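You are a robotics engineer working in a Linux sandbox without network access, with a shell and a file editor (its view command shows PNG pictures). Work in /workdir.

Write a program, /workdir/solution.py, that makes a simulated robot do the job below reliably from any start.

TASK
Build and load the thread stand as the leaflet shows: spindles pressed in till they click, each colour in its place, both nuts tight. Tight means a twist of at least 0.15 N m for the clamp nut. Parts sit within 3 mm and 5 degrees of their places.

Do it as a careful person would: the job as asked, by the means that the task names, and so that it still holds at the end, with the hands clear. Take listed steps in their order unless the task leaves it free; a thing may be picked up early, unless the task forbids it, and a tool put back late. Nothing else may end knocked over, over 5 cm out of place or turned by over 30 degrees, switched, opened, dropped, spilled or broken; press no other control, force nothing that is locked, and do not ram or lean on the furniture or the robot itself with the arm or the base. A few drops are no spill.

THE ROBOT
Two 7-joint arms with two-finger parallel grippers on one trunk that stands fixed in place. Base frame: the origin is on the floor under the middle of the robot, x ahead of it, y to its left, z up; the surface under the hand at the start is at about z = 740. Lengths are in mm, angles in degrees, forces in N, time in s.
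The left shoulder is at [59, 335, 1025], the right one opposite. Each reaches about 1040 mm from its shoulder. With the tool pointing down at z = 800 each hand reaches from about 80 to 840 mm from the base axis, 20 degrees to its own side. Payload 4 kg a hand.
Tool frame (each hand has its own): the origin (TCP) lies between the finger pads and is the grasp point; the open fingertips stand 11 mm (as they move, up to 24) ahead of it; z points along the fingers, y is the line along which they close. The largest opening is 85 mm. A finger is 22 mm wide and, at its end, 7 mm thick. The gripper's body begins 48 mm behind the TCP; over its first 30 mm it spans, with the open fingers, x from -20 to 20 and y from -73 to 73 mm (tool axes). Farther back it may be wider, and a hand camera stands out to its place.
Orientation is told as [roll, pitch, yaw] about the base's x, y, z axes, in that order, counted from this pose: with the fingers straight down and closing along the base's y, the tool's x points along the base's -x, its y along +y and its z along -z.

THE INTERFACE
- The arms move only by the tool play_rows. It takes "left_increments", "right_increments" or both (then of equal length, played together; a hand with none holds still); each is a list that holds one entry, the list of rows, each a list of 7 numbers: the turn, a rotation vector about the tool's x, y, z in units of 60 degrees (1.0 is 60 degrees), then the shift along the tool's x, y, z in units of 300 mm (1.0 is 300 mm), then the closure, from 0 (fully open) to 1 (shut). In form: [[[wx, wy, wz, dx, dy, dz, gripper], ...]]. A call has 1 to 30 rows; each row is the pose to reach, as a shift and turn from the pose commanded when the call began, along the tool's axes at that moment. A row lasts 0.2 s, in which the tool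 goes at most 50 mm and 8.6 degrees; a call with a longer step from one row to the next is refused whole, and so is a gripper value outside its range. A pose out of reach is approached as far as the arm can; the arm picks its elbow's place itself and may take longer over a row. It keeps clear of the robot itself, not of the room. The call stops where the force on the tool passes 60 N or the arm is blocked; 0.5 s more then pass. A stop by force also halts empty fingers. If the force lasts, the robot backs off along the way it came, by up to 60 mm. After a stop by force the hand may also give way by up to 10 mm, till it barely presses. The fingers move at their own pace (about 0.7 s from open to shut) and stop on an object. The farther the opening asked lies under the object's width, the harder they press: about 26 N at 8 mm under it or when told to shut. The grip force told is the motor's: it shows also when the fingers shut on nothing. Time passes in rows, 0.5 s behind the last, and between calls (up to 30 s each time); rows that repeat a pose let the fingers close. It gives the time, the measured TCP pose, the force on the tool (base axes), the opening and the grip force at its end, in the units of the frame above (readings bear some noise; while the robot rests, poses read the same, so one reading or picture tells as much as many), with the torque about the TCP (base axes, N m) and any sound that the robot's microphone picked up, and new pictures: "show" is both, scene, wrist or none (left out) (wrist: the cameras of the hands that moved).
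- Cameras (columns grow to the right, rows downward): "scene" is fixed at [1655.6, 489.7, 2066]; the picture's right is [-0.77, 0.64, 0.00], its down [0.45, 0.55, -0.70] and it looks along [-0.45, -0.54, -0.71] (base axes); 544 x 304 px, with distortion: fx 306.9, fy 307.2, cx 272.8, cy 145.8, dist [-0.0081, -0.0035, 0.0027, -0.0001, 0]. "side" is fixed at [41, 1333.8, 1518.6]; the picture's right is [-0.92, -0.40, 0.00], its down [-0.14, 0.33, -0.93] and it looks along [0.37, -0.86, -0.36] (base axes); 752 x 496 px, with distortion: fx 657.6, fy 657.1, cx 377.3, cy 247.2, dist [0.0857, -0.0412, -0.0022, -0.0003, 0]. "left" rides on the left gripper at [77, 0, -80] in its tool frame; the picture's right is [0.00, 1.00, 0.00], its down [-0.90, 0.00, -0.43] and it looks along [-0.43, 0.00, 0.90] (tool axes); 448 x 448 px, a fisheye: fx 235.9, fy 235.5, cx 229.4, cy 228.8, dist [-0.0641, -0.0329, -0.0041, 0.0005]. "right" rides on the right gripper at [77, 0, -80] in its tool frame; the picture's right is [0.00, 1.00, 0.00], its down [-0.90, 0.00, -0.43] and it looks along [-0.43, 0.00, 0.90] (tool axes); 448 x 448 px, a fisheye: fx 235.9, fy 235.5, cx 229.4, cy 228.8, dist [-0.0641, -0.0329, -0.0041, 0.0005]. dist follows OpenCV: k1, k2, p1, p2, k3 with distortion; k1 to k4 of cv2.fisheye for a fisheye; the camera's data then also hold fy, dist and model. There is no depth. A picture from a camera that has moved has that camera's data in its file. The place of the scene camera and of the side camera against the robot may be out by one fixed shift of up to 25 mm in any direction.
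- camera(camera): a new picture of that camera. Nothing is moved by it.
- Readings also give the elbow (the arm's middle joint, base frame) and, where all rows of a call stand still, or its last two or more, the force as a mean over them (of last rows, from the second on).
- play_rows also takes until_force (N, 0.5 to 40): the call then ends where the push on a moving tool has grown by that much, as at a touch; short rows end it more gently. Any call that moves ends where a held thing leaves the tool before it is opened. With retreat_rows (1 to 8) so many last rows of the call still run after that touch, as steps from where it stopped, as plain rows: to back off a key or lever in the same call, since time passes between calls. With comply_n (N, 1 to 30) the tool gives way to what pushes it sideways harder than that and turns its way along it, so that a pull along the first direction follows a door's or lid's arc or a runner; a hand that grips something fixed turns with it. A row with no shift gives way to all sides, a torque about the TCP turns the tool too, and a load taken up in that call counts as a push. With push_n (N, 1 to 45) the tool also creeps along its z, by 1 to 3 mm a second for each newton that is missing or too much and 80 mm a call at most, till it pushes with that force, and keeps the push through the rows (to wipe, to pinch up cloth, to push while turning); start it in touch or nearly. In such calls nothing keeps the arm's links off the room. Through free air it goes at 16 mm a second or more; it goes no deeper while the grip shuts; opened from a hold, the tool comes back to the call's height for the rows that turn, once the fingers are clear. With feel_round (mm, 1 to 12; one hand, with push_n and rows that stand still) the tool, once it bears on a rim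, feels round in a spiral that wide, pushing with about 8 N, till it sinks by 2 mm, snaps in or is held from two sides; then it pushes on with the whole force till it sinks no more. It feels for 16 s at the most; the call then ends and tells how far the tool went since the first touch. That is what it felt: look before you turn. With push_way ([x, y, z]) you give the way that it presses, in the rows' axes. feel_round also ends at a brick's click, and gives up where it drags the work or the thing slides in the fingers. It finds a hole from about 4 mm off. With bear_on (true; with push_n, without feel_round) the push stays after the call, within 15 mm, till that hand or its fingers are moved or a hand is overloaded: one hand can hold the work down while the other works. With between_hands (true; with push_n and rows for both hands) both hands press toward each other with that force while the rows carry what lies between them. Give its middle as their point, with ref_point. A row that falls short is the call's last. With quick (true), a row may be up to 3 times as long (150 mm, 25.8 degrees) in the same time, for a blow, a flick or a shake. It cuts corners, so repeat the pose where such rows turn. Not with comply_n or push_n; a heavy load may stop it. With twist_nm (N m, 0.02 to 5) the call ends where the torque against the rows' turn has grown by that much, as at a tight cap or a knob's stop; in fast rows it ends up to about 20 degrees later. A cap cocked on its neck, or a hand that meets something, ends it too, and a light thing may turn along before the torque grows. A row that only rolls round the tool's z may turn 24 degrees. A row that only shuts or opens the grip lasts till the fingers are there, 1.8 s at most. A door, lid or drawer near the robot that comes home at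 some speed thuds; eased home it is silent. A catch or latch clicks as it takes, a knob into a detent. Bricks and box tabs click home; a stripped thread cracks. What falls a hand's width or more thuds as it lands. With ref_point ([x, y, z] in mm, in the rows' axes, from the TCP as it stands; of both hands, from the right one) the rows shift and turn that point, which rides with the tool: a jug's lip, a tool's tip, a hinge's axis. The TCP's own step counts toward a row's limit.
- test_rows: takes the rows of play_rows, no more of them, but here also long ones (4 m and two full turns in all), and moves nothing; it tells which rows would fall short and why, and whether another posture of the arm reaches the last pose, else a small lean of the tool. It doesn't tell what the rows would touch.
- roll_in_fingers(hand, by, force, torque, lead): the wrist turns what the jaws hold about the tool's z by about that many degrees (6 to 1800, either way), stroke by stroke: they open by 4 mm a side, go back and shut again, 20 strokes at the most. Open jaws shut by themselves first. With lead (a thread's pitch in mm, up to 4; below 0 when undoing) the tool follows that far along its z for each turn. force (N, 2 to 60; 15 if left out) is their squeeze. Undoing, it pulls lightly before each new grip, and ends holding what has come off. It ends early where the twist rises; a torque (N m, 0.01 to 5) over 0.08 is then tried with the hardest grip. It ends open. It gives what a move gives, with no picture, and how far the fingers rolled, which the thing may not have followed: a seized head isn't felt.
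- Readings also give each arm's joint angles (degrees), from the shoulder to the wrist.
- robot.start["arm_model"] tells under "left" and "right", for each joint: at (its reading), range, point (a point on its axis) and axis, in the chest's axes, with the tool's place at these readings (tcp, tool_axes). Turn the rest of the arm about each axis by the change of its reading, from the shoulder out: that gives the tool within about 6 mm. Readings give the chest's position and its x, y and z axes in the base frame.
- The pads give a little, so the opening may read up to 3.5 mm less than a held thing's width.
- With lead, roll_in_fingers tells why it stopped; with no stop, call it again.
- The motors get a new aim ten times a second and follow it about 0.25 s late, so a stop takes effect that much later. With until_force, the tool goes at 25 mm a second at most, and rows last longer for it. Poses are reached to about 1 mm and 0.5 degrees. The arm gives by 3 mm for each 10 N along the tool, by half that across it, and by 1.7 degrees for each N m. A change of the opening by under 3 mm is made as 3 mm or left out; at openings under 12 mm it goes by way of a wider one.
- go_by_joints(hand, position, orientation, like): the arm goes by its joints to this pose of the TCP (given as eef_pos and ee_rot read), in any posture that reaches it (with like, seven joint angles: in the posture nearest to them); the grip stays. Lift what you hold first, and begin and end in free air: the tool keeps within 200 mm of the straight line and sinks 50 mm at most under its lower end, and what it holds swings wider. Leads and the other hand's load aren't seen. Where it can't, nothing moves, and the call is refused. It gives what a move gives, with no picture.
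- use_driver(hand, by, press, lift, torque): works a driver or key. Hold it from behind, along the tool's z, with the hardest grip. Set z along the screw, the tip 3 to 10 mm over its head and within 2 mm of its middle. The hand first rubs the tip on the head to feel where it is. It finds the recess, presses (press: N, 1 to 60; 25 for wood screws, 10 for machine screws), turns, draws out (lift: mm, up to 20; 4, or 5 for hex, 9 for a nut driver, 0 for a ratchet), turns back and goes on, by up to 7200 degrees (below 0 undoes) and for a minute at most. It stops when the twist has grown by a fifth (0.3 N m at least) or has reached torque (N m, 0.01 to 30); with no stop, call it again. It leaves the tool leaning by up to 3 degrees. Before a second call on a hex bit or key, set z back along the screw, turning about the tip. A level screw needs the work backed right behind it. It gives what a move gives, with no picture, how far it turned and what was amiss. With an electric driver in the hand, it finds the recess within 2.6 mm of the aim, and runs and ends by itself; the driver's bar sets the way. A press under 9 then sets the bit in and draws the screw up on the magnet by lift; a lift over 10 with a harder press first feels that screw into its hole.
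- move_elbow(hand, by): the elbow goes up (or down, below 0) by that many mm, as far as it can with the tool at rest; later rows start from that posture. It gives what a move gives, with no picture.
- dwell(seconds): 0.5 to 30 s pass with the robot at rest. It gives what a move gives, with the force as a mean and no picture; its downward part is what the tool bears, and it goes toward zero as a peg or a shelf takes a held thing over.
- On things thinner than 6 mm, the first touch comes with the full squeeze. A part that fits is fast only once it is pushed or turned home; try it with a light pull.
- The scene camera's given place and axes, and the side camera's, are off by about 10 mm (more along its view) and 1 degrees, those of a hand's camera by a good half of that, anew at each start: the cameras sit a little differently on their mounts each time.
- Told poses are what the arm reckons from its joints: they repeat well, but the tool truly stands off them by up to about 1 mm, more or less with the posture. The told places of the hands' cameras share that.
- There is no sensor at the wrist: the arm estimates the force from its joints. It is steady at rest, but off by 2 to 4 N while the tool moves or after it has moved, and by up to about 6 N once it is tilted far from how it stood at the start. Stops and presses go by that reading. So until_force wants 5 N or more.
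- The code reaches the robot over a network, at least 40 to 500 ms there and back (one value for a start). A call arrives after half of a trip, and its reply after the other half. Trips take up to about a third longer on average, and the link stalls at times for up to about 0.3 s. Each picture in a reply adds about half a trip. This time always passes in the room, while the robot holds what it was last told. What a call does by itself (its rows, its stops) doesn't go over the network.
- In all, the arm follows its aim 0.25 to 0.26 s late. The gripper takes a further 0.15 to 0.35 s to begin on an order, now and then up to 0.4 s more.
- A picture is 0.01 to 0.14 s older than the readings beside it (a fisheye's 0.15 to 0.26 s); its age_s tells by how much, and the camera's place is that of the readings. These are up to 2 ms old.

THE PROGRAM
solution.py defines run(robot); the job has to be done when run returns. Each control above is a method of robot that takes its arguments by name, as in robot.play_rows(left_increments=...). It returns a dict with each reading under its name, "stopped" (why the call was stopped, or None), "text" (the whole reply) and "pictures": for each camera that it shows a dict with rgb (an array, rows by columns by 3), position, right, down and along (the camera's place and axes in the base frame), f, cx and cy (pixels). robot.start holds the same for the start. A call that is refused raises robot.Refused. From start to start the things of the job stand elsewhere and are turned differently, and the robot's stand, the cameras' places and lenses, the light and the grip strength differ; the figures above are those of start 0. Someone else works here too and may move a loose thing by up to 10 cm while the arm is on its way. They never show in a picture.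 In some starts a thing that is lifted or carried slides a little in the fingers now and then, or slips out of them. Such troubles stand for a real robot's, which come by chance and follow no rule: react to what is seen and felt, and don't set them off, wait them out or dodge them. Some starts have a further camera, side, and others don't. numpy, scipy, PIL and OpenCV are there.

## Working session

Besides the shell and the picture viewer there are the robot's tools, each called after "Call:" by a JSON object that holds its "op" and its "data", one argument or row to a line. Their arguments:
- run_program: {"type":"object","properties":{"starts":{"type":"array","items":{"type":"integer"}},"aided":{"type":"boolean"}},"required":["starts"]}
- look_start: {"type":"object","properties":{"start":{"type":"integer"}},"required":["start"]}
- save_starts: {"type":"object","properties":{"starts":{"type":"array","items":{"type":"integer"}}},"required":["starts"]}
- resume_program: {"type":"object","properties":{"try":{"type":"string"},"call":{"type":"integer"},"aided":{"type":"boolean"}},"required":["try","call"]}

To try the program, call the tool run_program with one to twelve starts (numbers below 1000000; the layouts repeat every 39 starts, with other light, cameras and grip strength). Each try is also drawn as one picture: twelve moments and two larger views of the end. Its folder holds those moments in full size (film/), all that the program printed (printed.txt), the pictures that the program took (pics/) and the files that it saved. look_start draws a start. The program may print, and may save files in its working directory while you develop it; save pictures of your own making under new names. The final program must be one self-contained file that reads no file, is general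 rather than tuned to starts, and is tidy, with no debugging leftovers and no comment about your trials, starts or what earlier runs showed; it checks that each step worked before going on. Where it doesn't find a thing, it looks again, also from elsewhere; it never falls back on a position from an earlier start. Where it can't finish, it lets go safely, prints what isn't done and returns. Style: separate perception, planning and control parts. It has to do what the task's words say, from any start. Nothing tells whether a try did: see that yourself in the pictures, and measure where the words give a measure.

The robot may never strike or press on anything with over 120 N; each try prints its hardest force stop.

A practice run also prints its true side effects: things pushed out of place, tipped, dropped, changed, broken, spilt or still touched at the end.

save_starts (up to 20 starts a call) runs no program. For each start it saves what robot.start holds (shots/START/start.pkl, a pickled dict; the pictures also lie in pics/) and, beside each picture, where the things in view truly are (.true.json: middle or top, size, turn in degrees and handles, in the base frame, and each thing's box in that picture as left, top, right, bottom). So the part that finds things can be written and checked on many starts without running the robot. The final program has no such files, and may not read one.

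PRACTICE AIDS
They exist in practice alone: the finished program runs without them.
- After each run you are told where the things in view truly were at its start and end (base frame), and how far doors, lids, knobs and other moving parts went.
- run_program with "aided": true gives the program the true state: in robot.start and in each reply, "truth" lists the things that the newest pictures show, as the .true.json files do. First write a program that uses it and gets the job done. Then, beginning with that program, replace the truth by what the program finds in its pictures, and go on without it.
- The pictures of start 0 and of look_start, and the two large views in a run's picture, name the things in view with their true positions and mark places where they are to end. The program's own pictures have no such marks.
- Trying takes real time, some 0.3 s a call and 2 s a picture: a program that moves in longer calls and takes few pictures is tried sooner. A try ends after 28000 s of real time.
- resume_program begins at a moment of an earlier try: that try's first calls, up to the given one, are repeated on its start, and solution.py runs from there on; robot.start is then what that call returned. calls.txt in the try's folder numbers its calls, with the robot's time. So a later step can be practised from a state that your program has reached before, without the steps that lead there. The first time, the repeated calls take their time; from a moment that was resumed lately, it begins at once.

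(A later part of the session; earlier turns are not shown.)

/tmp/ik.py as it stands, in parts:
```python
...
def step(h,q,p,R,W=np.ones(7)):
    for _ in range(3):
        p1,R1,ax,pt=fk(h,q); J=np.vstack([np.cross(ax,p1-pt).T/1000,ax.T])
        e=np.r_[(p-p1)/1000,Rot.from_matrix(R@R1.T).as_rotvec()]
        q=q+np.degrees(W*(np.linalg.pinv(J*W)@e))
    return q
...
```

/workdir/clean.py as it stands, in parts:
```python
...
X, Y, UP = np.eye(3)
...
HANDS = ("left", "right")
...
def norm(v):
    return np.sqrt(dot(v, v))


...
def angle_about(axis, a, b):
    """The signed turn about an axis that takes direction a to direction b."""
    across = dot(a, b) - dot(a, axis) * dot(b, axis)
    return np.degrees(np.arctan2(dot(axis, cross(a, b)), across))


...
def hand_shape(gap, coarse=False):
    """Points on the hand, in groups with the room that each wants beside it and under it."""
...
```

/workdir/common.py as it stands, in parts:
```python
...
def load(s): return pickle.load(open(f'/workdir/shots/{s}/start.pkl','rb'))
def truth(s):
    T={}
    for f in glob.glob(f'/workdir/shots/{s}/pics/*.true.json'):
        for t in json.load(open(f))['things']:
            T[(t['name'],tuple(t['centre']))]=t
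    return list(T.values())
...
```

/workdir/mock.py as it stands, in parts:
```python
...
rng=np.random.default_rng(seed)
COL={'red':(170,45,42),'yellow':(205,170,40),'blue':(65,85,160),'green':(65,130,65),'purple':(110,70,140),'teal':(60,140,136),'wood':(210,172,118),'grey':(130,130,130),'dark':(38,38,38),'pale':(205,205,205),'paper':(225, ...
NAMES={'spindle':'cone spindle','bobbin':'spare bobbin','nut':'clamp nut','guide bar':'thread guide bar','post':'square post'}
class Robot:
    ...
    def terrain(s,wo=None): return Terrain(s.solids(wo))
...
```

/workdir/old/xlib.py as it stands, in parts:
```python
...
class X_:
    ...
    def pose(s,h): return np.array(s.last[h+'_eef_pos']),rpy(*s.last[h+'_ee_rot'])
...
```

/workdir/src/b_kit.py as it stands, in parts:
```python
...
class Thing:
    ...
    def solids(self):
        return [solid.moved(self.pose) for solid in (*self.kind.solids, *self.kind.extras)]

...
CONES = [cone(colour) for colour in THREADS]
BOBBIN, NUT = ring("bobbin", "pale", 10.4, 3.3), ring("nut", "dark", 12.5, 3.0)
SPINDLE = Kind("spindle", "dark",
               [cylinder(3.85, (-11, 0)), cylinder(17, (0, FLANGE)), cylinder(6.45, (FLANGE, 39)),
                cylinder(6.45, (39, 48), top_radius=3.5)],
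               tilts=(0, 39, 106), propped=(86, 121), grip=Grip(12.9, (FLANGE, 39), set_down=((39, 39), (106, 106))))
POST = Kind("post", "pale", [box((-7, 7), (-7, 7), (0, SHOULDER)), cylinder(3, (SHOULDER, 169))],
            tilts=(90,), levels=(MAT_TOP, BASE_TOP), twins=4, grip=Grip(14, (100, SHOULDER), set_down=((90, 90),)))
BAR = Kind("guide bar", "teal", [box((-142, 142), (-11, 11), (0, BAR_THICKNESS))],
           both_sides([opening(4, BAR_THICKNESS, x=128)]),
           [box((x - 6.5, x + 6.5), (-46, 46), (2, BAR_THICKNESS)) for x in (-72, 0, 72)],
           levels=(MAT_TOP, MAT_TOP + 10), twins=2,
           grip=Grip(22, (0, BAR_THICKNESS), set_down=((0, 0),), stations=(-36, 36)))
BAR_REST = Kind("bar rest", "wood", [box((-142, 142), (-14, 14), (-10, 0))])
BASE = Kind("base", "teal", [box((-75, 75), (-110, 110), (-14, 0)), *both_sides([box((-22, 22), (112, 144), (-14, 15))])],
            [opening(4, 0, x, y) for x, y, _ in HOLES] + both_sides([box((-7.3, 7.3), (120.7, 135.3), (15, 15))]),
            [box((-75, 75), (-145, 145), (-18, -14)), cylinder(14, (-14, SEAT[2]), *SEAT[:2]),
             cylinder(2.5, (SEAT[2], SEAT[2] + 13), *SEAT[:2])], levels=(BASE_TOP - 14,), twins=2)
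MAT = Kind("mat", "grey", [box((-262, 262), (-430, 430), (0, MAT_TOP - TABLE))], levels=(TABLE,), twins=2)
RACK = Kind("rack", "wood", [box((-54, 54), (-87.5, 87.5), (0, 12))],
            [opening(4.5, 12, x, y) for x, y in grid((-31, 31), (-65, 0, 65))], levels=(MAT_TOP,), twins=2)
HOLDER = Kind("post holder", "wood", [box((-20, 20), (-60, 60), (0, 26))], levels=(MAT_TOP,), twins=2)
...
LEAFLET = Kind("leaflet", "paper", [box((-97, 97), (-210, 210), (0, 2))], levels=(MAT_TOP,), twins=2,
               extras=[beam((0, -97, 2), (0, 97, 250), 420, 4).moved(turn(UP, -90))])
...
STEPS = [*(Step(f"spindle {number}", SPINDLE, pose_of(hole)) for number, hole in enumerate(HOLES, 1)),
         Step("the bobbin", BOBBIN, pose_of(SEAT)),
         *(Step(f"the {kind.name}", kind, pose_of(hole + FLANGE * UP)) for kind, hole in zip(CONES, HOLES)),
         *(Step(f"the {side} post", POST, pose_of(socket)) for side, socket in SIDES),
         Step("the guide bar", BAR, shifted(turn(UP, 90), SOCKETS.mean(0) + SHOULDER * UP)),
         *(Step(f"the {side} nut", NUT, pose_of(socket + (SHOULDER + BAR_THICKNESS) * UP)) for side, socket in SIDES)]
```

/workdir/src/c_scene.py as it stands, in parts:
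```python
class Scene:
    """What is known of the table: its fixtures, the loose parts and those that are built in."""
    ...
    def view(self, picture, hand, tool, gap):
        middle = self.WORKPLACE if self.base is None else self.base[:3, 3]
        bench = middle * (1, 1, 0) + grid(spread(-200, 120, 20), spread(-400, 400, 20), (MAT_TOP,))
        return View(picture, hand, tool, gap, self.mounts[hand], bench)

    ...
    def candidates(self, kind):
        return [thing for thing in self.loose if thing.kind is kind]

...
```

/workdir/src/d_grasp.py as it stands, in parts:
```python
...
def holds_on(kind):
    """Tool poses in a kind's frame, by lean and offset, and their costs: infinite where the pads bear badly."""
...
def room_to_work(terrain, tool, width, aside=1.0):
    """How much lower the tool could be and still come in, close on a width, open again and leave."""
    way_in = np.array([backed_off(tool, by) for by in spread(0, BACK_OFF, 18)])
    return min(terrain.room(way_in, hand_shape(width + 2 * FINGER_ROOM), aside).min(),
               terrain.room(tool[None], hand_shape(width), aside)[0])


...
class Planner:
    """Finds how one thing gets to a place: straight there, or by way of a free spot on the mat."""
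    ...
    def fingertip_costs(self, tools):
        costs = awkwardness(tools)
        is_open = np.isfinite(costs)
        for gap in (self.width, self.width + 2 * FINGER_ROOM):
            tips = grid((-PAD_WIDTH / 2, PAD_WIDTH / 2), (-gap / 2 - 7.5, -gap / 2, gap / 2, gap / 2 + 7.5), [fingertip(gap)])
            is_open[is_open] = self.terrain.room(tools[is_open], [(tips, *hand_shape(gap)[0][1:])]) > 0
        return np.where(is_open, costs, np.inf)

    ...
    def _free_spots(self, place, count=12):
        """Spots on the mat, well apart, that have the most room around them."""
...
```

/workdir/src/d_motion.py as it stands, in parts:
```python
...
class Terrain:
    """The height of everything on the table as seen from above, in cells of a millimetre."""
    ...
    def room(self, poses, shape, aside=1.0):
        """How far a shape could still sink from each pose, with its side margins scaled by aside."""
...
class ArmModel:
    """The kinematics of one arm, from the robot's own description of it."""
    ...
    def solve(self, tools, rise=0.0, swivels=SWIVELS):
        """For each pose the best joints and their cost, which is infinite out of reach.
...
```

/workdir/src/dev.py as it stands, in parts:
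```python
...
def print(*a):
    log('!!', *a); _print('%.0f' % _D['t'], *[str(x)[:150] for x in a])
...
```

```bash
            o=(grid(np.arange(448),np.arange(448))[:,::-1]-(c['cx'],c['cy']))/(c['f'],c['fy']); a=np.linspace(0,1.25,200); th=np.interp(norm(o),a*np.polyval(np.r_[c['dist'][::-1],1],a*a),a)
            s.rays[camera]=np.c_[unit(o)*np.sin(th)[:,None],np.cos(th)]
        W=s.rays[camera]@P[:3,:3].T; e=P[:3,3]; Z=np.where(W[:,2]<-.01,(740-e[2])/W[:,2],1e5); I=np.tile(np.array(COL['wood'],float),(len(W),1))
        L=[(q,COL['dark']) for q in [q.moved(T) for q in finger_ends(s.gap[camera])+finger_links(s.gap[camera])+[PALM]]]
        for t in s.fix+s.things:
            L+=[(q.moved(t.pose),COL[t.kind.look]) for q in t.kind.solids]+[(Solid(t.pose@q.pose,q.half+(0,0,.3),q.radii),(15,15,15)) for q in t.kind.openings]
            L+=[(q.moved(t.pose),COL[l]) for q,l in zip(t.kind.extras,{BASE:('paper','orange','pale'),LEAFLET:('paper',)}.get(t.kind,()))]
        for q,col in L:
            d=q.pose[:3,3]-e; r=norm(q.half)/norm(d); i=np.flatnonzero(W@unit(d)>np.sqrt(1-r*r)) if r<1 else np.arange(len(W))
            parts=[q] if not q.radii or q.radii[0]==q.radii[1] else [Solid(q.pose@pose_of((0,0,q.half[2]*(2*k-4)/5)),np.array([rr,rr,q.half[2]/5]),(rr,rr)) for k in range(5) for rr in [q.radii[0]+(q.radii[1]-q.radii[0])*(k+.5)/5]]
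            for p in parts:
                z=p.entry(e,W[i]); k=(z<Z[i])&(z>0); j=i[k]; Z[j]=z[k]; loc=apply(inverse(p.pose),e+W[j]*z[k,None]); top=abs(abs(loc[:,2])-p.half[2])<0.01
                I[j]=np.array(col)*np.where(top&(len(parts)==1),1,.8)[:,None]
        im=cv2.GaussianBlur(I.reshape(448,448,3),(0,0),.7)+rng.normal(0,1.5,(448,448,3)); s.o['time']+=.3
        c.update(rgb=np.clip(im,0,255).astype(np.uint8),position=told[:3,3],right=told[:3,0],down=told[:3,1],along=told[:3,2])
        return {'pictures':{camera:c},'truth':[dict(name=NAMES.get(t.kind.name,t.kind.name.replace('cone','mini cone')),centre=t.middle.round(1).tolist(),tilt=round(t.tilt)) for t in s.things]}
r=Robot(seed%39); t=time.time(); S.run(r)
print(seed,'time',round(r.o['time']),'real',round(time.time()-t),'placed',sum(r.place_of(u,2) is not None for u in r.things),'of',len(r.things))
E
./build.sh dev; export OMP_NUM_THREADS=1; timeout 560 python3 mock.py 39; grep -v '  >' tmp/m39/log.txt | cut -c1-220 | head -70
```

```text
1871 ../solution.py
577 Stopped: the red cone is not to be found. Not done: the red cone, the yellow cone, the blue cone, the green cone, the white cone, the purple cone, the
39 time 581 real 114 placed 7 of 18
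   6.6 base [501.0,-68.1,769.8]
  42.2 fixtures [('base', '[0.0,0.0,0.0]', '-0.4', '0.0'), ('mat', '[50.6,7.2,-29.8]', '-0.1', '0.49'), ('rack', '[-49.0,-259.3,-17.9]', '-0.4', '0.51'), ('post holder', '[64.5,-265.0,-18.5]', '-0.5', '0.54'), ('leaflet'
  55.8 calibrate left ('[505.0,-65.0,771.2]', '0.02', '[0.4,-3.8,1.9,0.2,-0.3,-0.3]')
  75.2 calibrate right ('[505.0,-65.0,771.2]', '0.01', '[5.0,3.6,0.1,0.5,0.1,-0.4]')
  75.2 fixtures [('base', '[0.0,0.0,0.0]', '0.0', '0.0'), ('mat', '[47.9,-0.1,-31.3]', '0.0', '0.74'), ('rack', '[-49.0,-264.9,-19.1]', '-0.0', '0.97'), ('post holder', '[65.0,-270.0,-19.1]', '-0.0', '0.87'), ('leaflet',
  75.2 search [515.0,-65.0,771.0] (260, 590) 20 views 7s
  75.2   found guide bar [352.0,-65.0,766.0] 1.00 true-seen [0.1,0.0,0.2] tilt 0/0
  75.2   found yellow cone [391.0,127.0,786.0] 0.98 true-seen [0.1,-0.1,0.1] tilt 0/0
  75.2   found blue cone [518.0,329.0,786.0] 0.98 true-seen [-0.0,-0.1,0.2] tilt 0/0
  75.2   found green cone [595.0,282.0,786.0] 0.98 true-seen [-0.0,0.0,0.2] tilt 0/0
  75.2   found purple cone [332.0,185.0,786.0] 0.98 true-seen [0.0,-0.0,0.1] tilt 0/0
  75.2   found spindle [670.0,-247.0,777.0] 1.00 true-seen [0.1,-0.0,0.0] tilt 39/39
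  75.2   found spindle [632.0,-459.0,777.0] 1.00 true-seen [0.0,0.0,0.0] tilt 39/39
  75.2   found spindle [317.0,-438.0,764.0] 1.00 true-seen [0.0,0.1,0.0] tilt 106/106
  75.2   found spindle [559.0,-458.0,764.0] 0.99 true-seen [0.0,-0.0,0.0] tilt 106/106
  75.2   found spindle [655.0,-341.0,764.0] 0.99 true-seen [0.0,0.0,0.1] tilt 106/106
  75.2   found spindle [326.0,-283.0,764.0] 0.99 true-seen [0.0,0.0,0.0] tilt 106/106
  75.2   found nut [442.0,-465.0,758.0] 1.00 true-seen [0.1,0.0,0.1] tilt 0/0
  75.2   found nut [355.0,-361.0,764.0] 1.00 true-seen [-0.1,-0.0,0.1] tilt 90/90
  75.2   found bobbin [569.0,179.0,758.0] 0.93 true-seen [0.1,0.0,0.2] tilt 0/0
 169.0 search [515.0,-65.0,771.0] (260, 590) 32 views 5s
 169.0 PLAN spindle 1 right direct cost 1.4 from [632.0,-459.0,777.0] tilt 39 tool 9 30 hold [-5.7,0.0,37.3] 1.6s real 55
 176.3 recheck True view 53 0.99 moved [-0.0,0.1,-0.0] true-seen [0.1,-0.0,0.0] tilt 39/39
 191.0 hold view 54 change [0.0,0.0,0.0] 0.0 true-seen [0.0,-0.0,0.1] tilt 0/0
 193.3 height -1.3
 193.3 height -1.3
 198.9 in place True view 55 true-seen [0.0,0.0,-1.2] tilt 0/0
 198.9 PLAN spindle 2 right direct cost 1.2 from [670.0,-247.0,777.0] tilt 39 tool 1 40 hold [8.3,0.0,36.1] 1.4s real 60
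 202.2 recheck True view 56 0.99 moved [0.1,0.0,-0.0] true-seen [-0.1,-0.0,0.0] tilt 39/39
 214.1 hold view 57 change [0.0,0.0,0.0] 0.0 true-seen [0.1,-0.1,-0.0] tilt 0/0
 216.4 height -1.3
 216.4 height -1.3
 222.0 in place True view 58 true-seen [0.0,0.0,-1.2] tilt 0/0
 222.0 PLAN spindle 3 right direct cost 6.4 from [317.0,-438.0,764.0] tilt 106 tool 56 50 hold [-17.7,0.0,32.4] 0.8s real 64
 227.5 recheck True view 59 0.99 moved [0.0,0.1,-0.0] true-seen [0.0,-0.0,0.0] tilt 106/106
 244.4 hold view 60 change [0.0,0.0,0.0] 0.0 true-seen [-0.0,0.0,-0.0] tilt 0/0
 246.7 height -1.2
 246.7 height -1.2
 252.3 in place True view 61 true-seen [-0.0,0.0,-1.2] tilt 0/0
 252.3 PLAN spindle 4 right detour to [654.0,-438.0,764.0] tilt 39 cost 9.0 from [559.0,-458.0,764.0] tilt 106 tool 4 71 hold [18.4,0.0,18.0] 3.7s real 71
 261.0 recheck True view 62 0.98 moved [-0.0,0.0,-0.0] true-seen [0.0,-0.1,0.0] tilt 106/106
 271.7 hold view 63 change [0.0,0.0,0.0] 0.0 true-seen [-0.1,-0.1,-0.0] tilt 39/39
 273.4 height -1.0
 277.0 PLAN spindle 4 right direct cost 0.9 from [660.0,-428.0,777.0] tilt 39 tool 19 20 hold [-2.8,0.0,38.1] 0.8s real 75
 286.1 recheck True view 65 0.99 moved [-0.0,0.0,-0.0] true-seen [-0.0,-0.1,-0.0] tilt 39/39
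 301.0 hold view 66 change [0.0,0.0,0.0] 0.0 true-seen [0.1,0.0,-0.0] tilt 0/0
 303.3 height -1.2
 303.3 height -1.2
 308.9 in place True view 67 true-seen [0.0,0.0,-1.2] tilt 0/0
 308.9 PLAN spindle 5 right detour to [710.0,-286.0,764.0] tilt 39 cost 9.1 from [655.0,-341.0,764.0] tilt 106 tool 11 61 hold [20.2,0.0,17.9] 2.9s real 82
 314.8 recheck True view 68 0.98 moved [-0.0,-0.0,0.0] true-seen [0.1,0.0,0.0] tilt 106/106
 324.9 hold view 69 change [0.0,0.0,0.0] 0.0 true-seen [-0.2,-0.1,0.0] tilt 39/39
 326.6 height -1.0
 330.2 PLAN spindle 5 right direct cost 1.2 from [712.0,-275.0,777.0] tilt 39 tool 9 30 hold [-5.7,0.0,37.3] 0.6s real 85
 338.3 recheck True view 71 0.99 moved [-0.2,-0.0,-0.1] true-seen [-0.0,-0.0,0.0] tilt 39/39
 350.2 hold view 72 change [0.0,0.0,0.0] 0.0 true-seen [0.1,0.0,-0.0] tilt 0/0
 352.5 height -1.2
 352.5 height -1.2
 358.1 in place True view 73 true-seen [0.0,0.0,-1.2] tilt 0/0
 358.1 PLAN spindle 6 right detour to [706.0,-372.0,764.0] tilt 39 cost 10.2 from [326.0,-283.0,764.0] tilt 106 tool 4 71 hold [16.6,0.0,18.7] 1.6s real 91
 365.2 recheck True view 74 0.97 moved [-0.1,0.0,-0.0] true-seen [0.1,-0.0,0.1] tilt 106/106
 372.7 MOCK go_by_joints
 379.5 hold view 75 change [0.0,0.0,0.0] 0.0 true-seen [-0.1,-0.1,-0.0] tilt 39/39
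 381.2 height -0.9
 384.8 PLAN spindle 6 right direct cost 1.2 from [712.0,-362.0,777.0] tilt 39 tool 1 40 hold [8.3,0.0,36.1] 0.4s real 95
 389.1 recheck True view 77 0.99 moved [-0.1,0.0,-0.1] true-seen [-0.0,-0.1,0.0] tilt 39/39
 404.8 hold view 78 change [0.0,0.0,0.0] 0.0 true-seen [-0.0,0.1,-0.0] tilt 0/0
 407.1 height -1.2
 407.1 height -1.2
 412.7 in place True view 79 true-seen [-0.0,0.0,-1.2] tilt 0/0
```

```bash
cd /workdir && sed -i "s/'red':(170,45,42)/'red':(165,68,66)/" mock.py && export OMP_NUM_THREADS=1; (timeout 560 python3 mock.py 23 &  timeout 560 python3 mock.py 6; wait); for s in 23 6; do grep -E 'PLAN|!!|MOCK|False|Trace|Error|File' tmp/m$s/log.txt | cut -c1-170 ; done
```

```text
376 Setback with the red cone: there is no way to grip it as it was seen
393 Setback with the red cone: there is no way to grip it as it was seen
402 Setback with the red cone: there is no way to grip it as it was seen
411 Setback with the red cone: there is no way to grip it as it was seen
420 Setback with the red cone: there is no way to grip it as it was seen
429 Setback with the red cone: there is no way to grip it as it was seen
438 Setback with the red cone: there is no way to grip it as it was seen
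446 Setback with the red cone: there is no way to grip it as it was seen
455 Setback with the red cone: there is no way to grip it as it was seen
464 Setback with the red cone: there is no way to grip it as it was seen
464 Stopped: the red cone could not be fitted. Not done: the red cone, the yellow cone, the blue cone, the green cone, the white cone, the purple cone, th
6 time 467 real 90 placed 7 of 18
95 Setback with spindle 1: the right arm finds no way there
110 Setback with spindle 1: the right arm finds no way there
144 Setback with spindle 2: the right arm finds no way there
191 Setback with spindle 3: the right arm finds no way there
361 Setback with spindle 6: there is no way to grip it as it was seen
372 Setback with spindle 6: there is no way to grip it as it was seen
381 Setback with spindle 6: there is no way to grip it as it was seen
390 Setback with spindle 6: there is no way to grip it as it was seen
400 Setback with spindle 6: there is no way to grip it as it was seen
410 Setback with spindle 6: there is no way to grip it as it was seen
420 Setback with spindle 6: there is no way to grip it as it was seen
430 Setback with spindle 6: there is no way to grip it as it was seen
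440 Setback with spindle 6: there is no way to grip it as it was seen
450 Setback with spindle 6: there is no way to grip it as it was seen
450 Stopped: spindle 6 could not be fitted. Not done: spindle 6, the bobbin, the red cone, the yellow cone, the blue cone, the green cone, the white cone,
23 time 455 real 121 placed 5 of 18
  77.2 PLAN spindle 1 right direct cost 6.1 from [589.0,-525.0,764.0] tilt 106 tool 36 70 hold [19.3,0.0,28.5] 1.7s real 25
  78.5 MOCK go_by_joints
  95.4 !! Setback with spindle 1: the right arm finds no way there
 101.9 PLAN spindle 1 right direct cost 8.0 from [589.0,-525.0,764.0] tilt 106 tool 36 70 hold [21.2,0.0,29.2] 1.5s real 32
 109.9 !! Setback with spindle 1: the right arm finds no way there
 116.4 PLAN spindle 1 right direct cost 7.6 from [589.0,-525.0,764.0] tilt 106 tool 36 70 hold [19.3,0.0,28.5] 1.6s real 39
 143.5 PLAN spindle 2 right direct cost 7.6 from [512.0,-523.0,764.0] tilt 106 tool 36 70 hold [19.3,0.0,28.5] 1.3s real 44
 143.5 !! Setback with spindle 2: the right arm finds no way there
 143.5 PLAN spindle 2 right detour to [556.0,88.0,764.0] tilt 39 cost 8.0 from [437.0,-372.0,758.0] tilt 86 tool 6 41 hold [20.6,0.0,34.3] 5.8s real 50
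 157.3 MOCK go_by_joints
 167.0 PLAN spindle 2 right direct cost 1.2 from [565.0,80.0,777.0] tilt 39 tool 9 30 hold [5.7,0.0,37.3] 1.4s real 55
 190.9 PLAN spindle 3 right direct cost 8.0 from [512.0,-523.0,764.0] tilt 106 tool 36 70 hold [19.3,0.0,28.5] 1.1s real 59
 190.9 !! Setback with spindle 3: the right arm finds no way there
 190.9 PLAN spindle 3 right detour to [571.0,73.0,764.0] tilt 39 cost 7.8 from [491.0,-473.0,764.0] tilt 106 tool 16 51 hold [20.5,0.0,21.5] 3.2s real 63
 222.4 PLAN spindle 3 right direct cost 1.3 from [565.0,83.0,777.0] tilt 39 tool 9 30 hold [-5.7,0.0,37.3] 1.2s real 68
 255.1 PLAN spindle 4 right detour to [569.0,67.0,764.0] tilt 39 cost 7.0 from [512.0,-523.0,764.0] tilt 106 tool 26 41 hold [18.8,0.0,21.8] 2.4s real 74
 283.0 PLAN spindle 4 right direct cost 0.9 from [563.0,77.0,777.0] tilt 39 tool 9 30 hold [-5.7,0.0,37.3] 0.8s real 78
 309.3 PLAN spindle 5 right detour to [557.0,70.0,764.0] tilt 39 cost 10.4 from [772.0,-509.0,764.0] tilt 106 tool 19 51 hold [20.5,0.0,18.5] 2.6s real 85
 322.3 MOCK go_by_joints
 337.4 PLAN spindle 5 right direct cost 1.2 from [563.0,80.0,777.0] tilt 39 tool 1 40 hold [8.3,0.0,36.1] 0.6s real 91
 361.3 !! Setback with spindle 6: there is no way to grip it as it was seen
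 372.2 !! Setback with spindle 6: there is no way to grip it as it was seen
 381.1 !! Setback with spindle 6: there is no way to grip it as it was seen
 390.0 !! Setback with spindle 6: there is no way to grip it as it was seen
 399.9 !! Setback with spindle 6: there is no way to grip it as it was seen
 409.8 !! Setback with spindle 6: there is no way to grip it as it was seen
 419.7 !! Setback with spindle 6: there is no way to grip it as it was seen
 429.6 !! Setback with spindle 6: there is no way to grip it as it was seen
 439.9 !! Setback with spindle 6: there is no way to grip it as it was seen
 450.0 !! Setback with spindle 6: there is no way to grip it as it was seen
 450.0 !! Stopped: spindle 6 could not be fitted. Not done: spindle 6, the bobbin, the red cone, the yellow cone, the blue cone, the green cone, the white cone, the purpl
  76.0 PLAN spindle 1 right direct cost 6.5 from [638.0,-94.0,764.0] tilt 106 tool 46 60 hold [19.3,0.0,29.2] 2.0s real 24
 100.7 PLAN spindle 2 right direct cost 8.0 from [473.0,-425.0,764.0] tilt 106 tool 36 70 hold [21.2,0.0,29.2] 1.3s real 29
 132.2 PLAN spindle 3 right direct cost 7.3 from [412.0,-374.0,770.0] tilt 85 tool 40 50 hold [-18.4,0.0,40.9] 1.3s real 34
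 171.5 PLAN spindle 4 right detour to [640.0,-88.0,764.0] tilt 39 cost 6.9 from [350.0,-217.0,764.0] tilt 106 tool 26 41 hold [18.8,0.0,21.8] 2.0s real 40
 203.8 PLAN spindle 4 right direct cost 0.9 from [634.0,-78.0,777.0] tilt 39 tool 9 30 hold [-5.7,0.0,37.3] 1.0s real 45
 231.3 PLAN spindle 5 right detour to [684.0,-326.0,764.0] tilt 39 cost 7.0 from [351.0,-366.0,764.0] tilt 106 tool 26 41 hold [18.8,0.0,21.8] 2.4s real 51
 257.0 PLAN spindle 5 right direct cost 0.9 from [686.0,-315.0,777.0] tilt 39 tool 9 30 hold [-5.7,0.0,37.3] 0.5s real 55
 285.1 PLAN spindle 6 right detour to [715.0,-205.0,770.0] tilt 106 cost 11.7 from [594.0,-394.0,764.0] tilt 106 tool 4 4 hold [-16.6,0.0,18.7] 1.7s real 60
 309.0 PLAN spindle 6 right direct cost 5.6 from [712.0,-222.0,764.0] tilt 106 tool 66 40 hold [-14.2,0.0,33.8] 0.3s real 64
 310.7 MOCK go_by_joints
 340.1 PLAN the bobbin right direct cost 2.0 from [378.0,174.0,758.0] tilt 0 tool 0 0 hold [-0.0,0.0,26.3] 0.4s real 68
 375.6 !! Setback with the red cone: there is no way to grip it as it was seen
 392.9 !! Setback with the red cone: there is no way to grip it as it was seen
 401.8 !! Setback with the red cone: there is no way to grip it as it was seen
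 410.7 !! Setback with the red cone: there is no way to grip it as it was seen
 419.8 !! Setback with the red cone: there is no way to grip it as it was seen
 428.7 !! Setback with the red cone: there is no way to grip it as it was seen
 437.6 !! Setback with the red cone: there is no way to grip it as it was seen
 446.5 !! Setback with the red cone: there is no way to grip it as it was seen
 455.4 !! Setback with the red cone: there is no way to grip it as it was seen
 464.3 !! Setback with the red cone: there is no way to grip it as it was seen
 464.3 !! Stopped: the red cone could not be fitted. Not done: the red cone, the yellow cone, the blue cone, the green cone, the white cone, the purple cone, the left pos
```

```bash
cd /workdir && export OMP_NUM_THREADS=1; grep found tmp/m23/log.txt | tail -3; grep found tmp/m6/log.txt | tail -2; python3 - <<'E'
from common import *
for s in range(39):
    T=truth(s); C=np.array([t for t in T if 'bar' in t['name']][0]['centre'])+[153,0,4]
    o=[(t['name'][:6] if 'spindle' not in t['name'] else 'sp',[int(v) for v in t['centre']],t['tilt']) for t in T if (t['tilt']>10 and 'spindle' not in t['name']) or np.hypot(t['centre'][0]-59,abs(t['centre'][1])-335)>690]
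    print(s,C[:2].astype(int),*o)
print([t for t in truth(23) if 'spindle' in t['name']][:2])
E
```

```text
 429.6   found spindle [774.0,-351.0,764.0] 0.92 true-seen [-0.0,0.2,-1.2] tilt 105/106
 439.9   found spindle [774.0,-351.0,764.0] 0.90 true-seen [-0.0,0.2,-1.3] tilt 105/106
 450.0   found spindle [774.0,-351.0,764.0] 0.93 true-seen [-0.1,0.1,-1.2] tilt 105/106
 455.4   found red cone [477.0,468.0,760.0] 0.86 true-seen [-0.2,-0.0,-1.7] tilt 95/94
 464.3   found red cone [477.0,468.0,760.0] 0.85 true-seen [-0.2,-0.0,-1.7] tilt 95/94
0 [505 -65]
1 [555 -65] ('red mi', [455, 433, 759], 94)
2 [605 -65] ('white ', [670, 421, 759], 94) ('sp', [762, -385, 764], 106)
3 [505 -65]
4 [605  35] ('sp', [716, -69, 764], 106)
5 [ 505 -115] ('white ', [400, 365, 759], 94) ('spare ', [537, 324, 751], 44)
6 [505 -15] ('red mi', [476, 468, 759], 94) ('purple', [365, 474, 759], 94)
7 [605 -15] ('sp', [734, -174, 764], 106)
8 [555  85] ('sp', [710, -60, 764], 106)
9 [555  35]
10 [505  35]
11 [455 -15]
12 [505 -15] ('spare ', [397, 428, 750], 90)
13 [555  85] ('spare ', [511, 525, 751], 39) ('sp', [686, 31, 764], 106)
14 [605  35] ('red mi', [541, 519, 759], 94) ('sp', [768, -45, 764], 106) ('sp', [770, -145, 764], 106)
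15 [455  35]
16 [455 -65] ('green ', [431, 414, 759], 94)
17 [555 -65] ('spare ', [324, 219, 750], 90)
18 [ 555 -115]
19 [ 505 -115] ('green ', [480, 377, 759], 94) ('purple', [353, 380, 759], 94)
20 [555  35] ('green ', [572, 521, 759], 94)
21 [605 -15] ('sp', [744, -237, 764], 106) ('sp', [760, -328, 764], 106)
22 [ 505 -115] ('white ', [527, 385, 759], 94)
23 [ 655 -115] ('white ', [571, 364, 759], 94) ('purple', [708, 69, 786], 0) ('sp', [775, -350, 764], 106) ('sp', [773, -509, 764], 106)
24 [505 -15]
25 [555 -15] ('blue m', [579, 460, 759], 94)
26 [455  85] ('red mi', [408, 558, 759], 94)
27 [605 -15] ('blue m', [593, 462, 759], 94)
28 [555 -15]
29 [605  85] ('sp', [761, -189, 764], 106) ('sp', [758, -124, 764], 106)
30 [605  35]
31 [605 -65] ('blue m', [484, 428, 759], 94) ('sp', [732, -152, 764], 106) ('sp', [768, -344, 764], 106)
32 [655 -15] ('red mi', [581, 468, 759], 94) ('sp', [774, -387, 764], 106)
33 [605 -15] ('white ', [647, 472, 759], 94)
34 [555 -65]
35 [ 555 -115]
36 [ 605 -115] ('sp', [745, -184, 764], 106)
37 [605  85] ('sp', [763, -78, 764], 106)
38 [555  85]
[{'name': 'cone spindle', 'centre': [775.0, -350.0, 764.0], 'size': [34.0, 33.0, 59.0], 'yaw': 67.0, 'tilt': 106, 'foot_top_z': [740.0, 788.0], 'box': [72, 287, 84, 302]}, {'name': 'cone spindle', 'centre': [492.0, -472.0, 764.0], 'size': [34.0, 33.0, 59.0], 'yaw': 3.0, 'tilt': 106, 'foot_top_z': [740.0, 788.0], 'box': [23, 200, 33, 214]}]
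```

```bash
cd /workdir && export OMP_NUM_THREADS=1; cat >> P.py <<'E'
KINDS={k.name:k for k in [*CONES,SPINDLE,NUT,BOBBIN,POST,BAR,BASE,MAT,RACK,HOLDER,LEAFLET,BAR_REST]}
def dev(path):
    if isinstance(path,int): path=sorted(glob.glob(f'/workdir/runs/*_start{path}'))[-1]
    D=pickle.load(open(path+'/dev.pkl','rb')); D['path']=path; return D
def scene_of(e):
    sc=Scene(); sc.base,sc.bases,sc.mounts=e['base'],e['bases'],e['mounts']; mk=lambda L:[Thing(KINDS[a],p,s) for a,p,s in L]
    sc.fixtures={t.kind:t for t in mk(e['fixtures'])}; sc.loose=mk(e['loose']); sc.built=mk(e['built']); return sc
def view_of(D,n,sc):
    v=D['views'][n]; p=dict(v['pic']); p['rgb']=cv2.imdecode(p['png'],1); w=sc.view(p,v['hand'],v['tool'],v['gap']); w.n=n; w.truth=v['truth']; return w
def models_of(s): st=load(s%39); return [ArmModel(st,h) for h in HANDS]
E
cat > t14.py <<'E'
from P import *
for s,kind in ((6,CONES[0]),(23,SPINDLE)):
    D=dev(f'tmp/m{s}'); e=[e for e in D['events'] if e['name']=='plan'][-1]; sc=scene_of(e); th=sc.candidates(kind)[0]; step=[q for q in STEPS if q.name==e['step']][0]
    print(th.middle,th.pose[:3,2]); pl=Planner(th,Terrain(sc.solids(th)),models_of(s),'right',0)
    H,c=holds_on(kind); print('valid',np.isfinite(c).sum(1))
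    T=pl.starts[0][:,None,None]@H; f=pl.fingertip_costs(T); ok=np.isfinite(f)&np.isfinite(c); print('tips',ok.sum((0,2)))
    ok[ok]=pl.terrain.room(T[ok],hand_shape(pl.width+14,coarse=True))>0; print('coarse',ok.sum((0,2)))
    for m in pl.models:
        o=ok.copy(); o[o]=np.isfinite(m.solve(T[o],rise=90)[1]); print('ik',o.sum((0,2)))
        o=ok.copy(); o[o]=np.isfinite(m.solve(T[o],rise=0)[1]); print('ik0',o.sum((0,2)))
        idx=np.argwhere(o)[::max(1,o.sum()//300)]; print(' fine',np.bincount([i[1] for i in idx if room_to_work(pl.terrain,T[tuple(i)],pl.width)>0],minlength=23))
    print(pl._free_spots(sc.base@step.place))
E
timeout 500 python3 t14.py
```

```text
[476.73 468.25 759.74] [-0.13  0.99 -0.07]
valid [0 0 0 0 0 0 0 0 0 0 0 0 0 0 0 0 0 0 0 0 0 0 0]
tips [0 0 0 0 0 0 0 0 0 0 0 0 0 0 0 0 0 0 0 0 0 0 0]
coarse [0 0 0 0 0 0 0 0 0 0 0 0 0 0 0 0 0 0 0 0 0 0 0]
ik [0 0 0 0 0 0 0 0 0 0 0 0 0 0 0 0 0 0 0 0 0 0 0]
ik0 [0 0 0 0 0 0 0 0 0 0 0 0 0 0 0 0 0 0 0 0 0 0 0]
 fine [0 0 0 0 0 0 0 0 0 0 0 0 0 0 0 0 0 0 0 0 0 0 0]
ik [0 0 0 0 0 0 0 0 0 0 0 0 0 0 0 0 0 0 0 0 0 0 0]
ik0 [0 0 0 0 0 0 0 0 0 0 0 0 0 0 0 0 0 0 0 0 0 0 0]
 fine [0 0 0 0 0 0 0 0 0 0 0 0 0 0 0 0 0 0 0 0 0 0 0]
[array([ 726.99, -138.03,  752.  ]), array([ 726.99, -228.03,  752.  ]), array([ 726.99, -318.03,  752.  ]), array([635.99, -78.03, 752.  ]), array([466.99, 326.97, 752.  ]), array([ 635.99, -168.03,  752.  ]), array([557.99, 326.97, 752.  ]), array([ 648.99, -273.03,  752.  ]), array([ 648.99, -363.03,  752.  ])]
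[ 773.97 -350.84  764.34] [ 0.88 -0.38 -0.28]
valid [ 65  82 101  93  90  73  68  65  57  63  63  71  63  64  59  65  70  73  90  93 101  82  65]
tips [24 28 23  8  2  2  2  3  0  0  0  0  0  0  0  3  2  2  2  8 23 28 24]
coarse [ 0  1  2  2  2  2  2  3  0  0  0  0  0  0  0  0  0  2  2  8 23 12  0]
ik [0 0 0 0 0 0 0 0 0 0 0 0 0 0 0 0 0 0 0 0 0 0 0]
ik0 [0 0 0 0 0 0 0 0 0 0 0 0 0 0 0 0 0 0 0 0 0 0 0]
 fine [0 0 0 0 0 0 0 0 0 0 0 0 0 0 0 0 0 0 0 0 0 0 0]
ik [0 0 0 0 0 0 0 0 0 0 0 0 0 0 0 0 0 0 0 0 0 0 0]
ik0 [0 0 0 0 0 0 0 0 0 0 0 0 0 0 0 0 0 0 0 0 0 0 0]
 fine [0 0 0 0 0 0 0 0 0 0 0 0 0 0 0 0 0 0 0 0 0 0 0]
[array([ 862.06, -232.  ,  752.  ]), array([ 862.06, -322.  ,  752.  ]), array([ 862.06, -412.  ,  752.  ]), array([ 784.06, -187.  ,  752.  ]), array([563.06,  83.  , 752.  ]), array([ 784.06, -277.  ,  752.  ]), array([550.06, 218.  , 752.  ]), array([ 784.06, -367.  ,  752.  ]), array([ 784.06, -457.  ,  752.  ]), array([641.06, 248.  , 752.  ])]
```

```bash
cd /workdir && export OMP_NUM_THREADS=1; cat > t15.py <<'E'
from P import *
m=models_of(23)[1]; print(m.upper,m.fore,m.hand,m.shoulder)
for s in (23,6,21,5):
    T=truth(s); o=[]
    for a,p,_ in pickle.load(open(f'tmp/found{s}.pkl','rb')):
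        t=Thing(KINDS[a],p)
        if t.tilt>10 and a!='nut':
            b=min(T,key=lambda u:norm(t.middle-u['centre'])); o.append((a[:3],round(t.tilt),round(float(angle_about(UP,X,p[:3,2]))),b['yaw']))
    print(s,o)
E
timeout 500 python3 t15.py
```

```text
420.8472298114631 314.42505578553374 309.5001453957888 [  56.63 -334.08 1024.7 ]
23 [('whi', 95, 93, 2.0), ('spi', 105, 169, -100.0), ('spi', 104, -95, -5.0), ('spi', 105, -87, 3.0), ('spi', 106, -13, 78.0), ('spi', 105, -23, 67.0), ('spi', 86, -35, 57.0)]
6 [('red', 95, 98, 4.0), ('pur', 96, 91, 12.0), ('spi', 106, -61, 29.0), ('spi', 106, 109, -161.0), ('spi', 107, -22, 68.0), ('spi', 106, 9, 99.0), ('spi', 106, -29, 61.0), ('spi', 85, 13, 103.0)]
21 [('spi', 106, -103, -13.0), ('spi', 106, -161, -71.0), ('spi', 105, 23, 113.0), ('spi', 105, 70, 160.0), ('spi', 105, 47, 137.0), ('spi', 39, -16, 73.0)]
5 [('whi', 95, 91, -168.0), ('spi', 106, 159, -111.0), ('spi', 105, -113, -24.0), ('spi', 104, -75, 15.0), ('spi', 123, 171, -99.0), ('spi', 83, -64, 25.0), ('spi', 105, -113, -24.0), ('bob', 38, 92, 137.0)]
```

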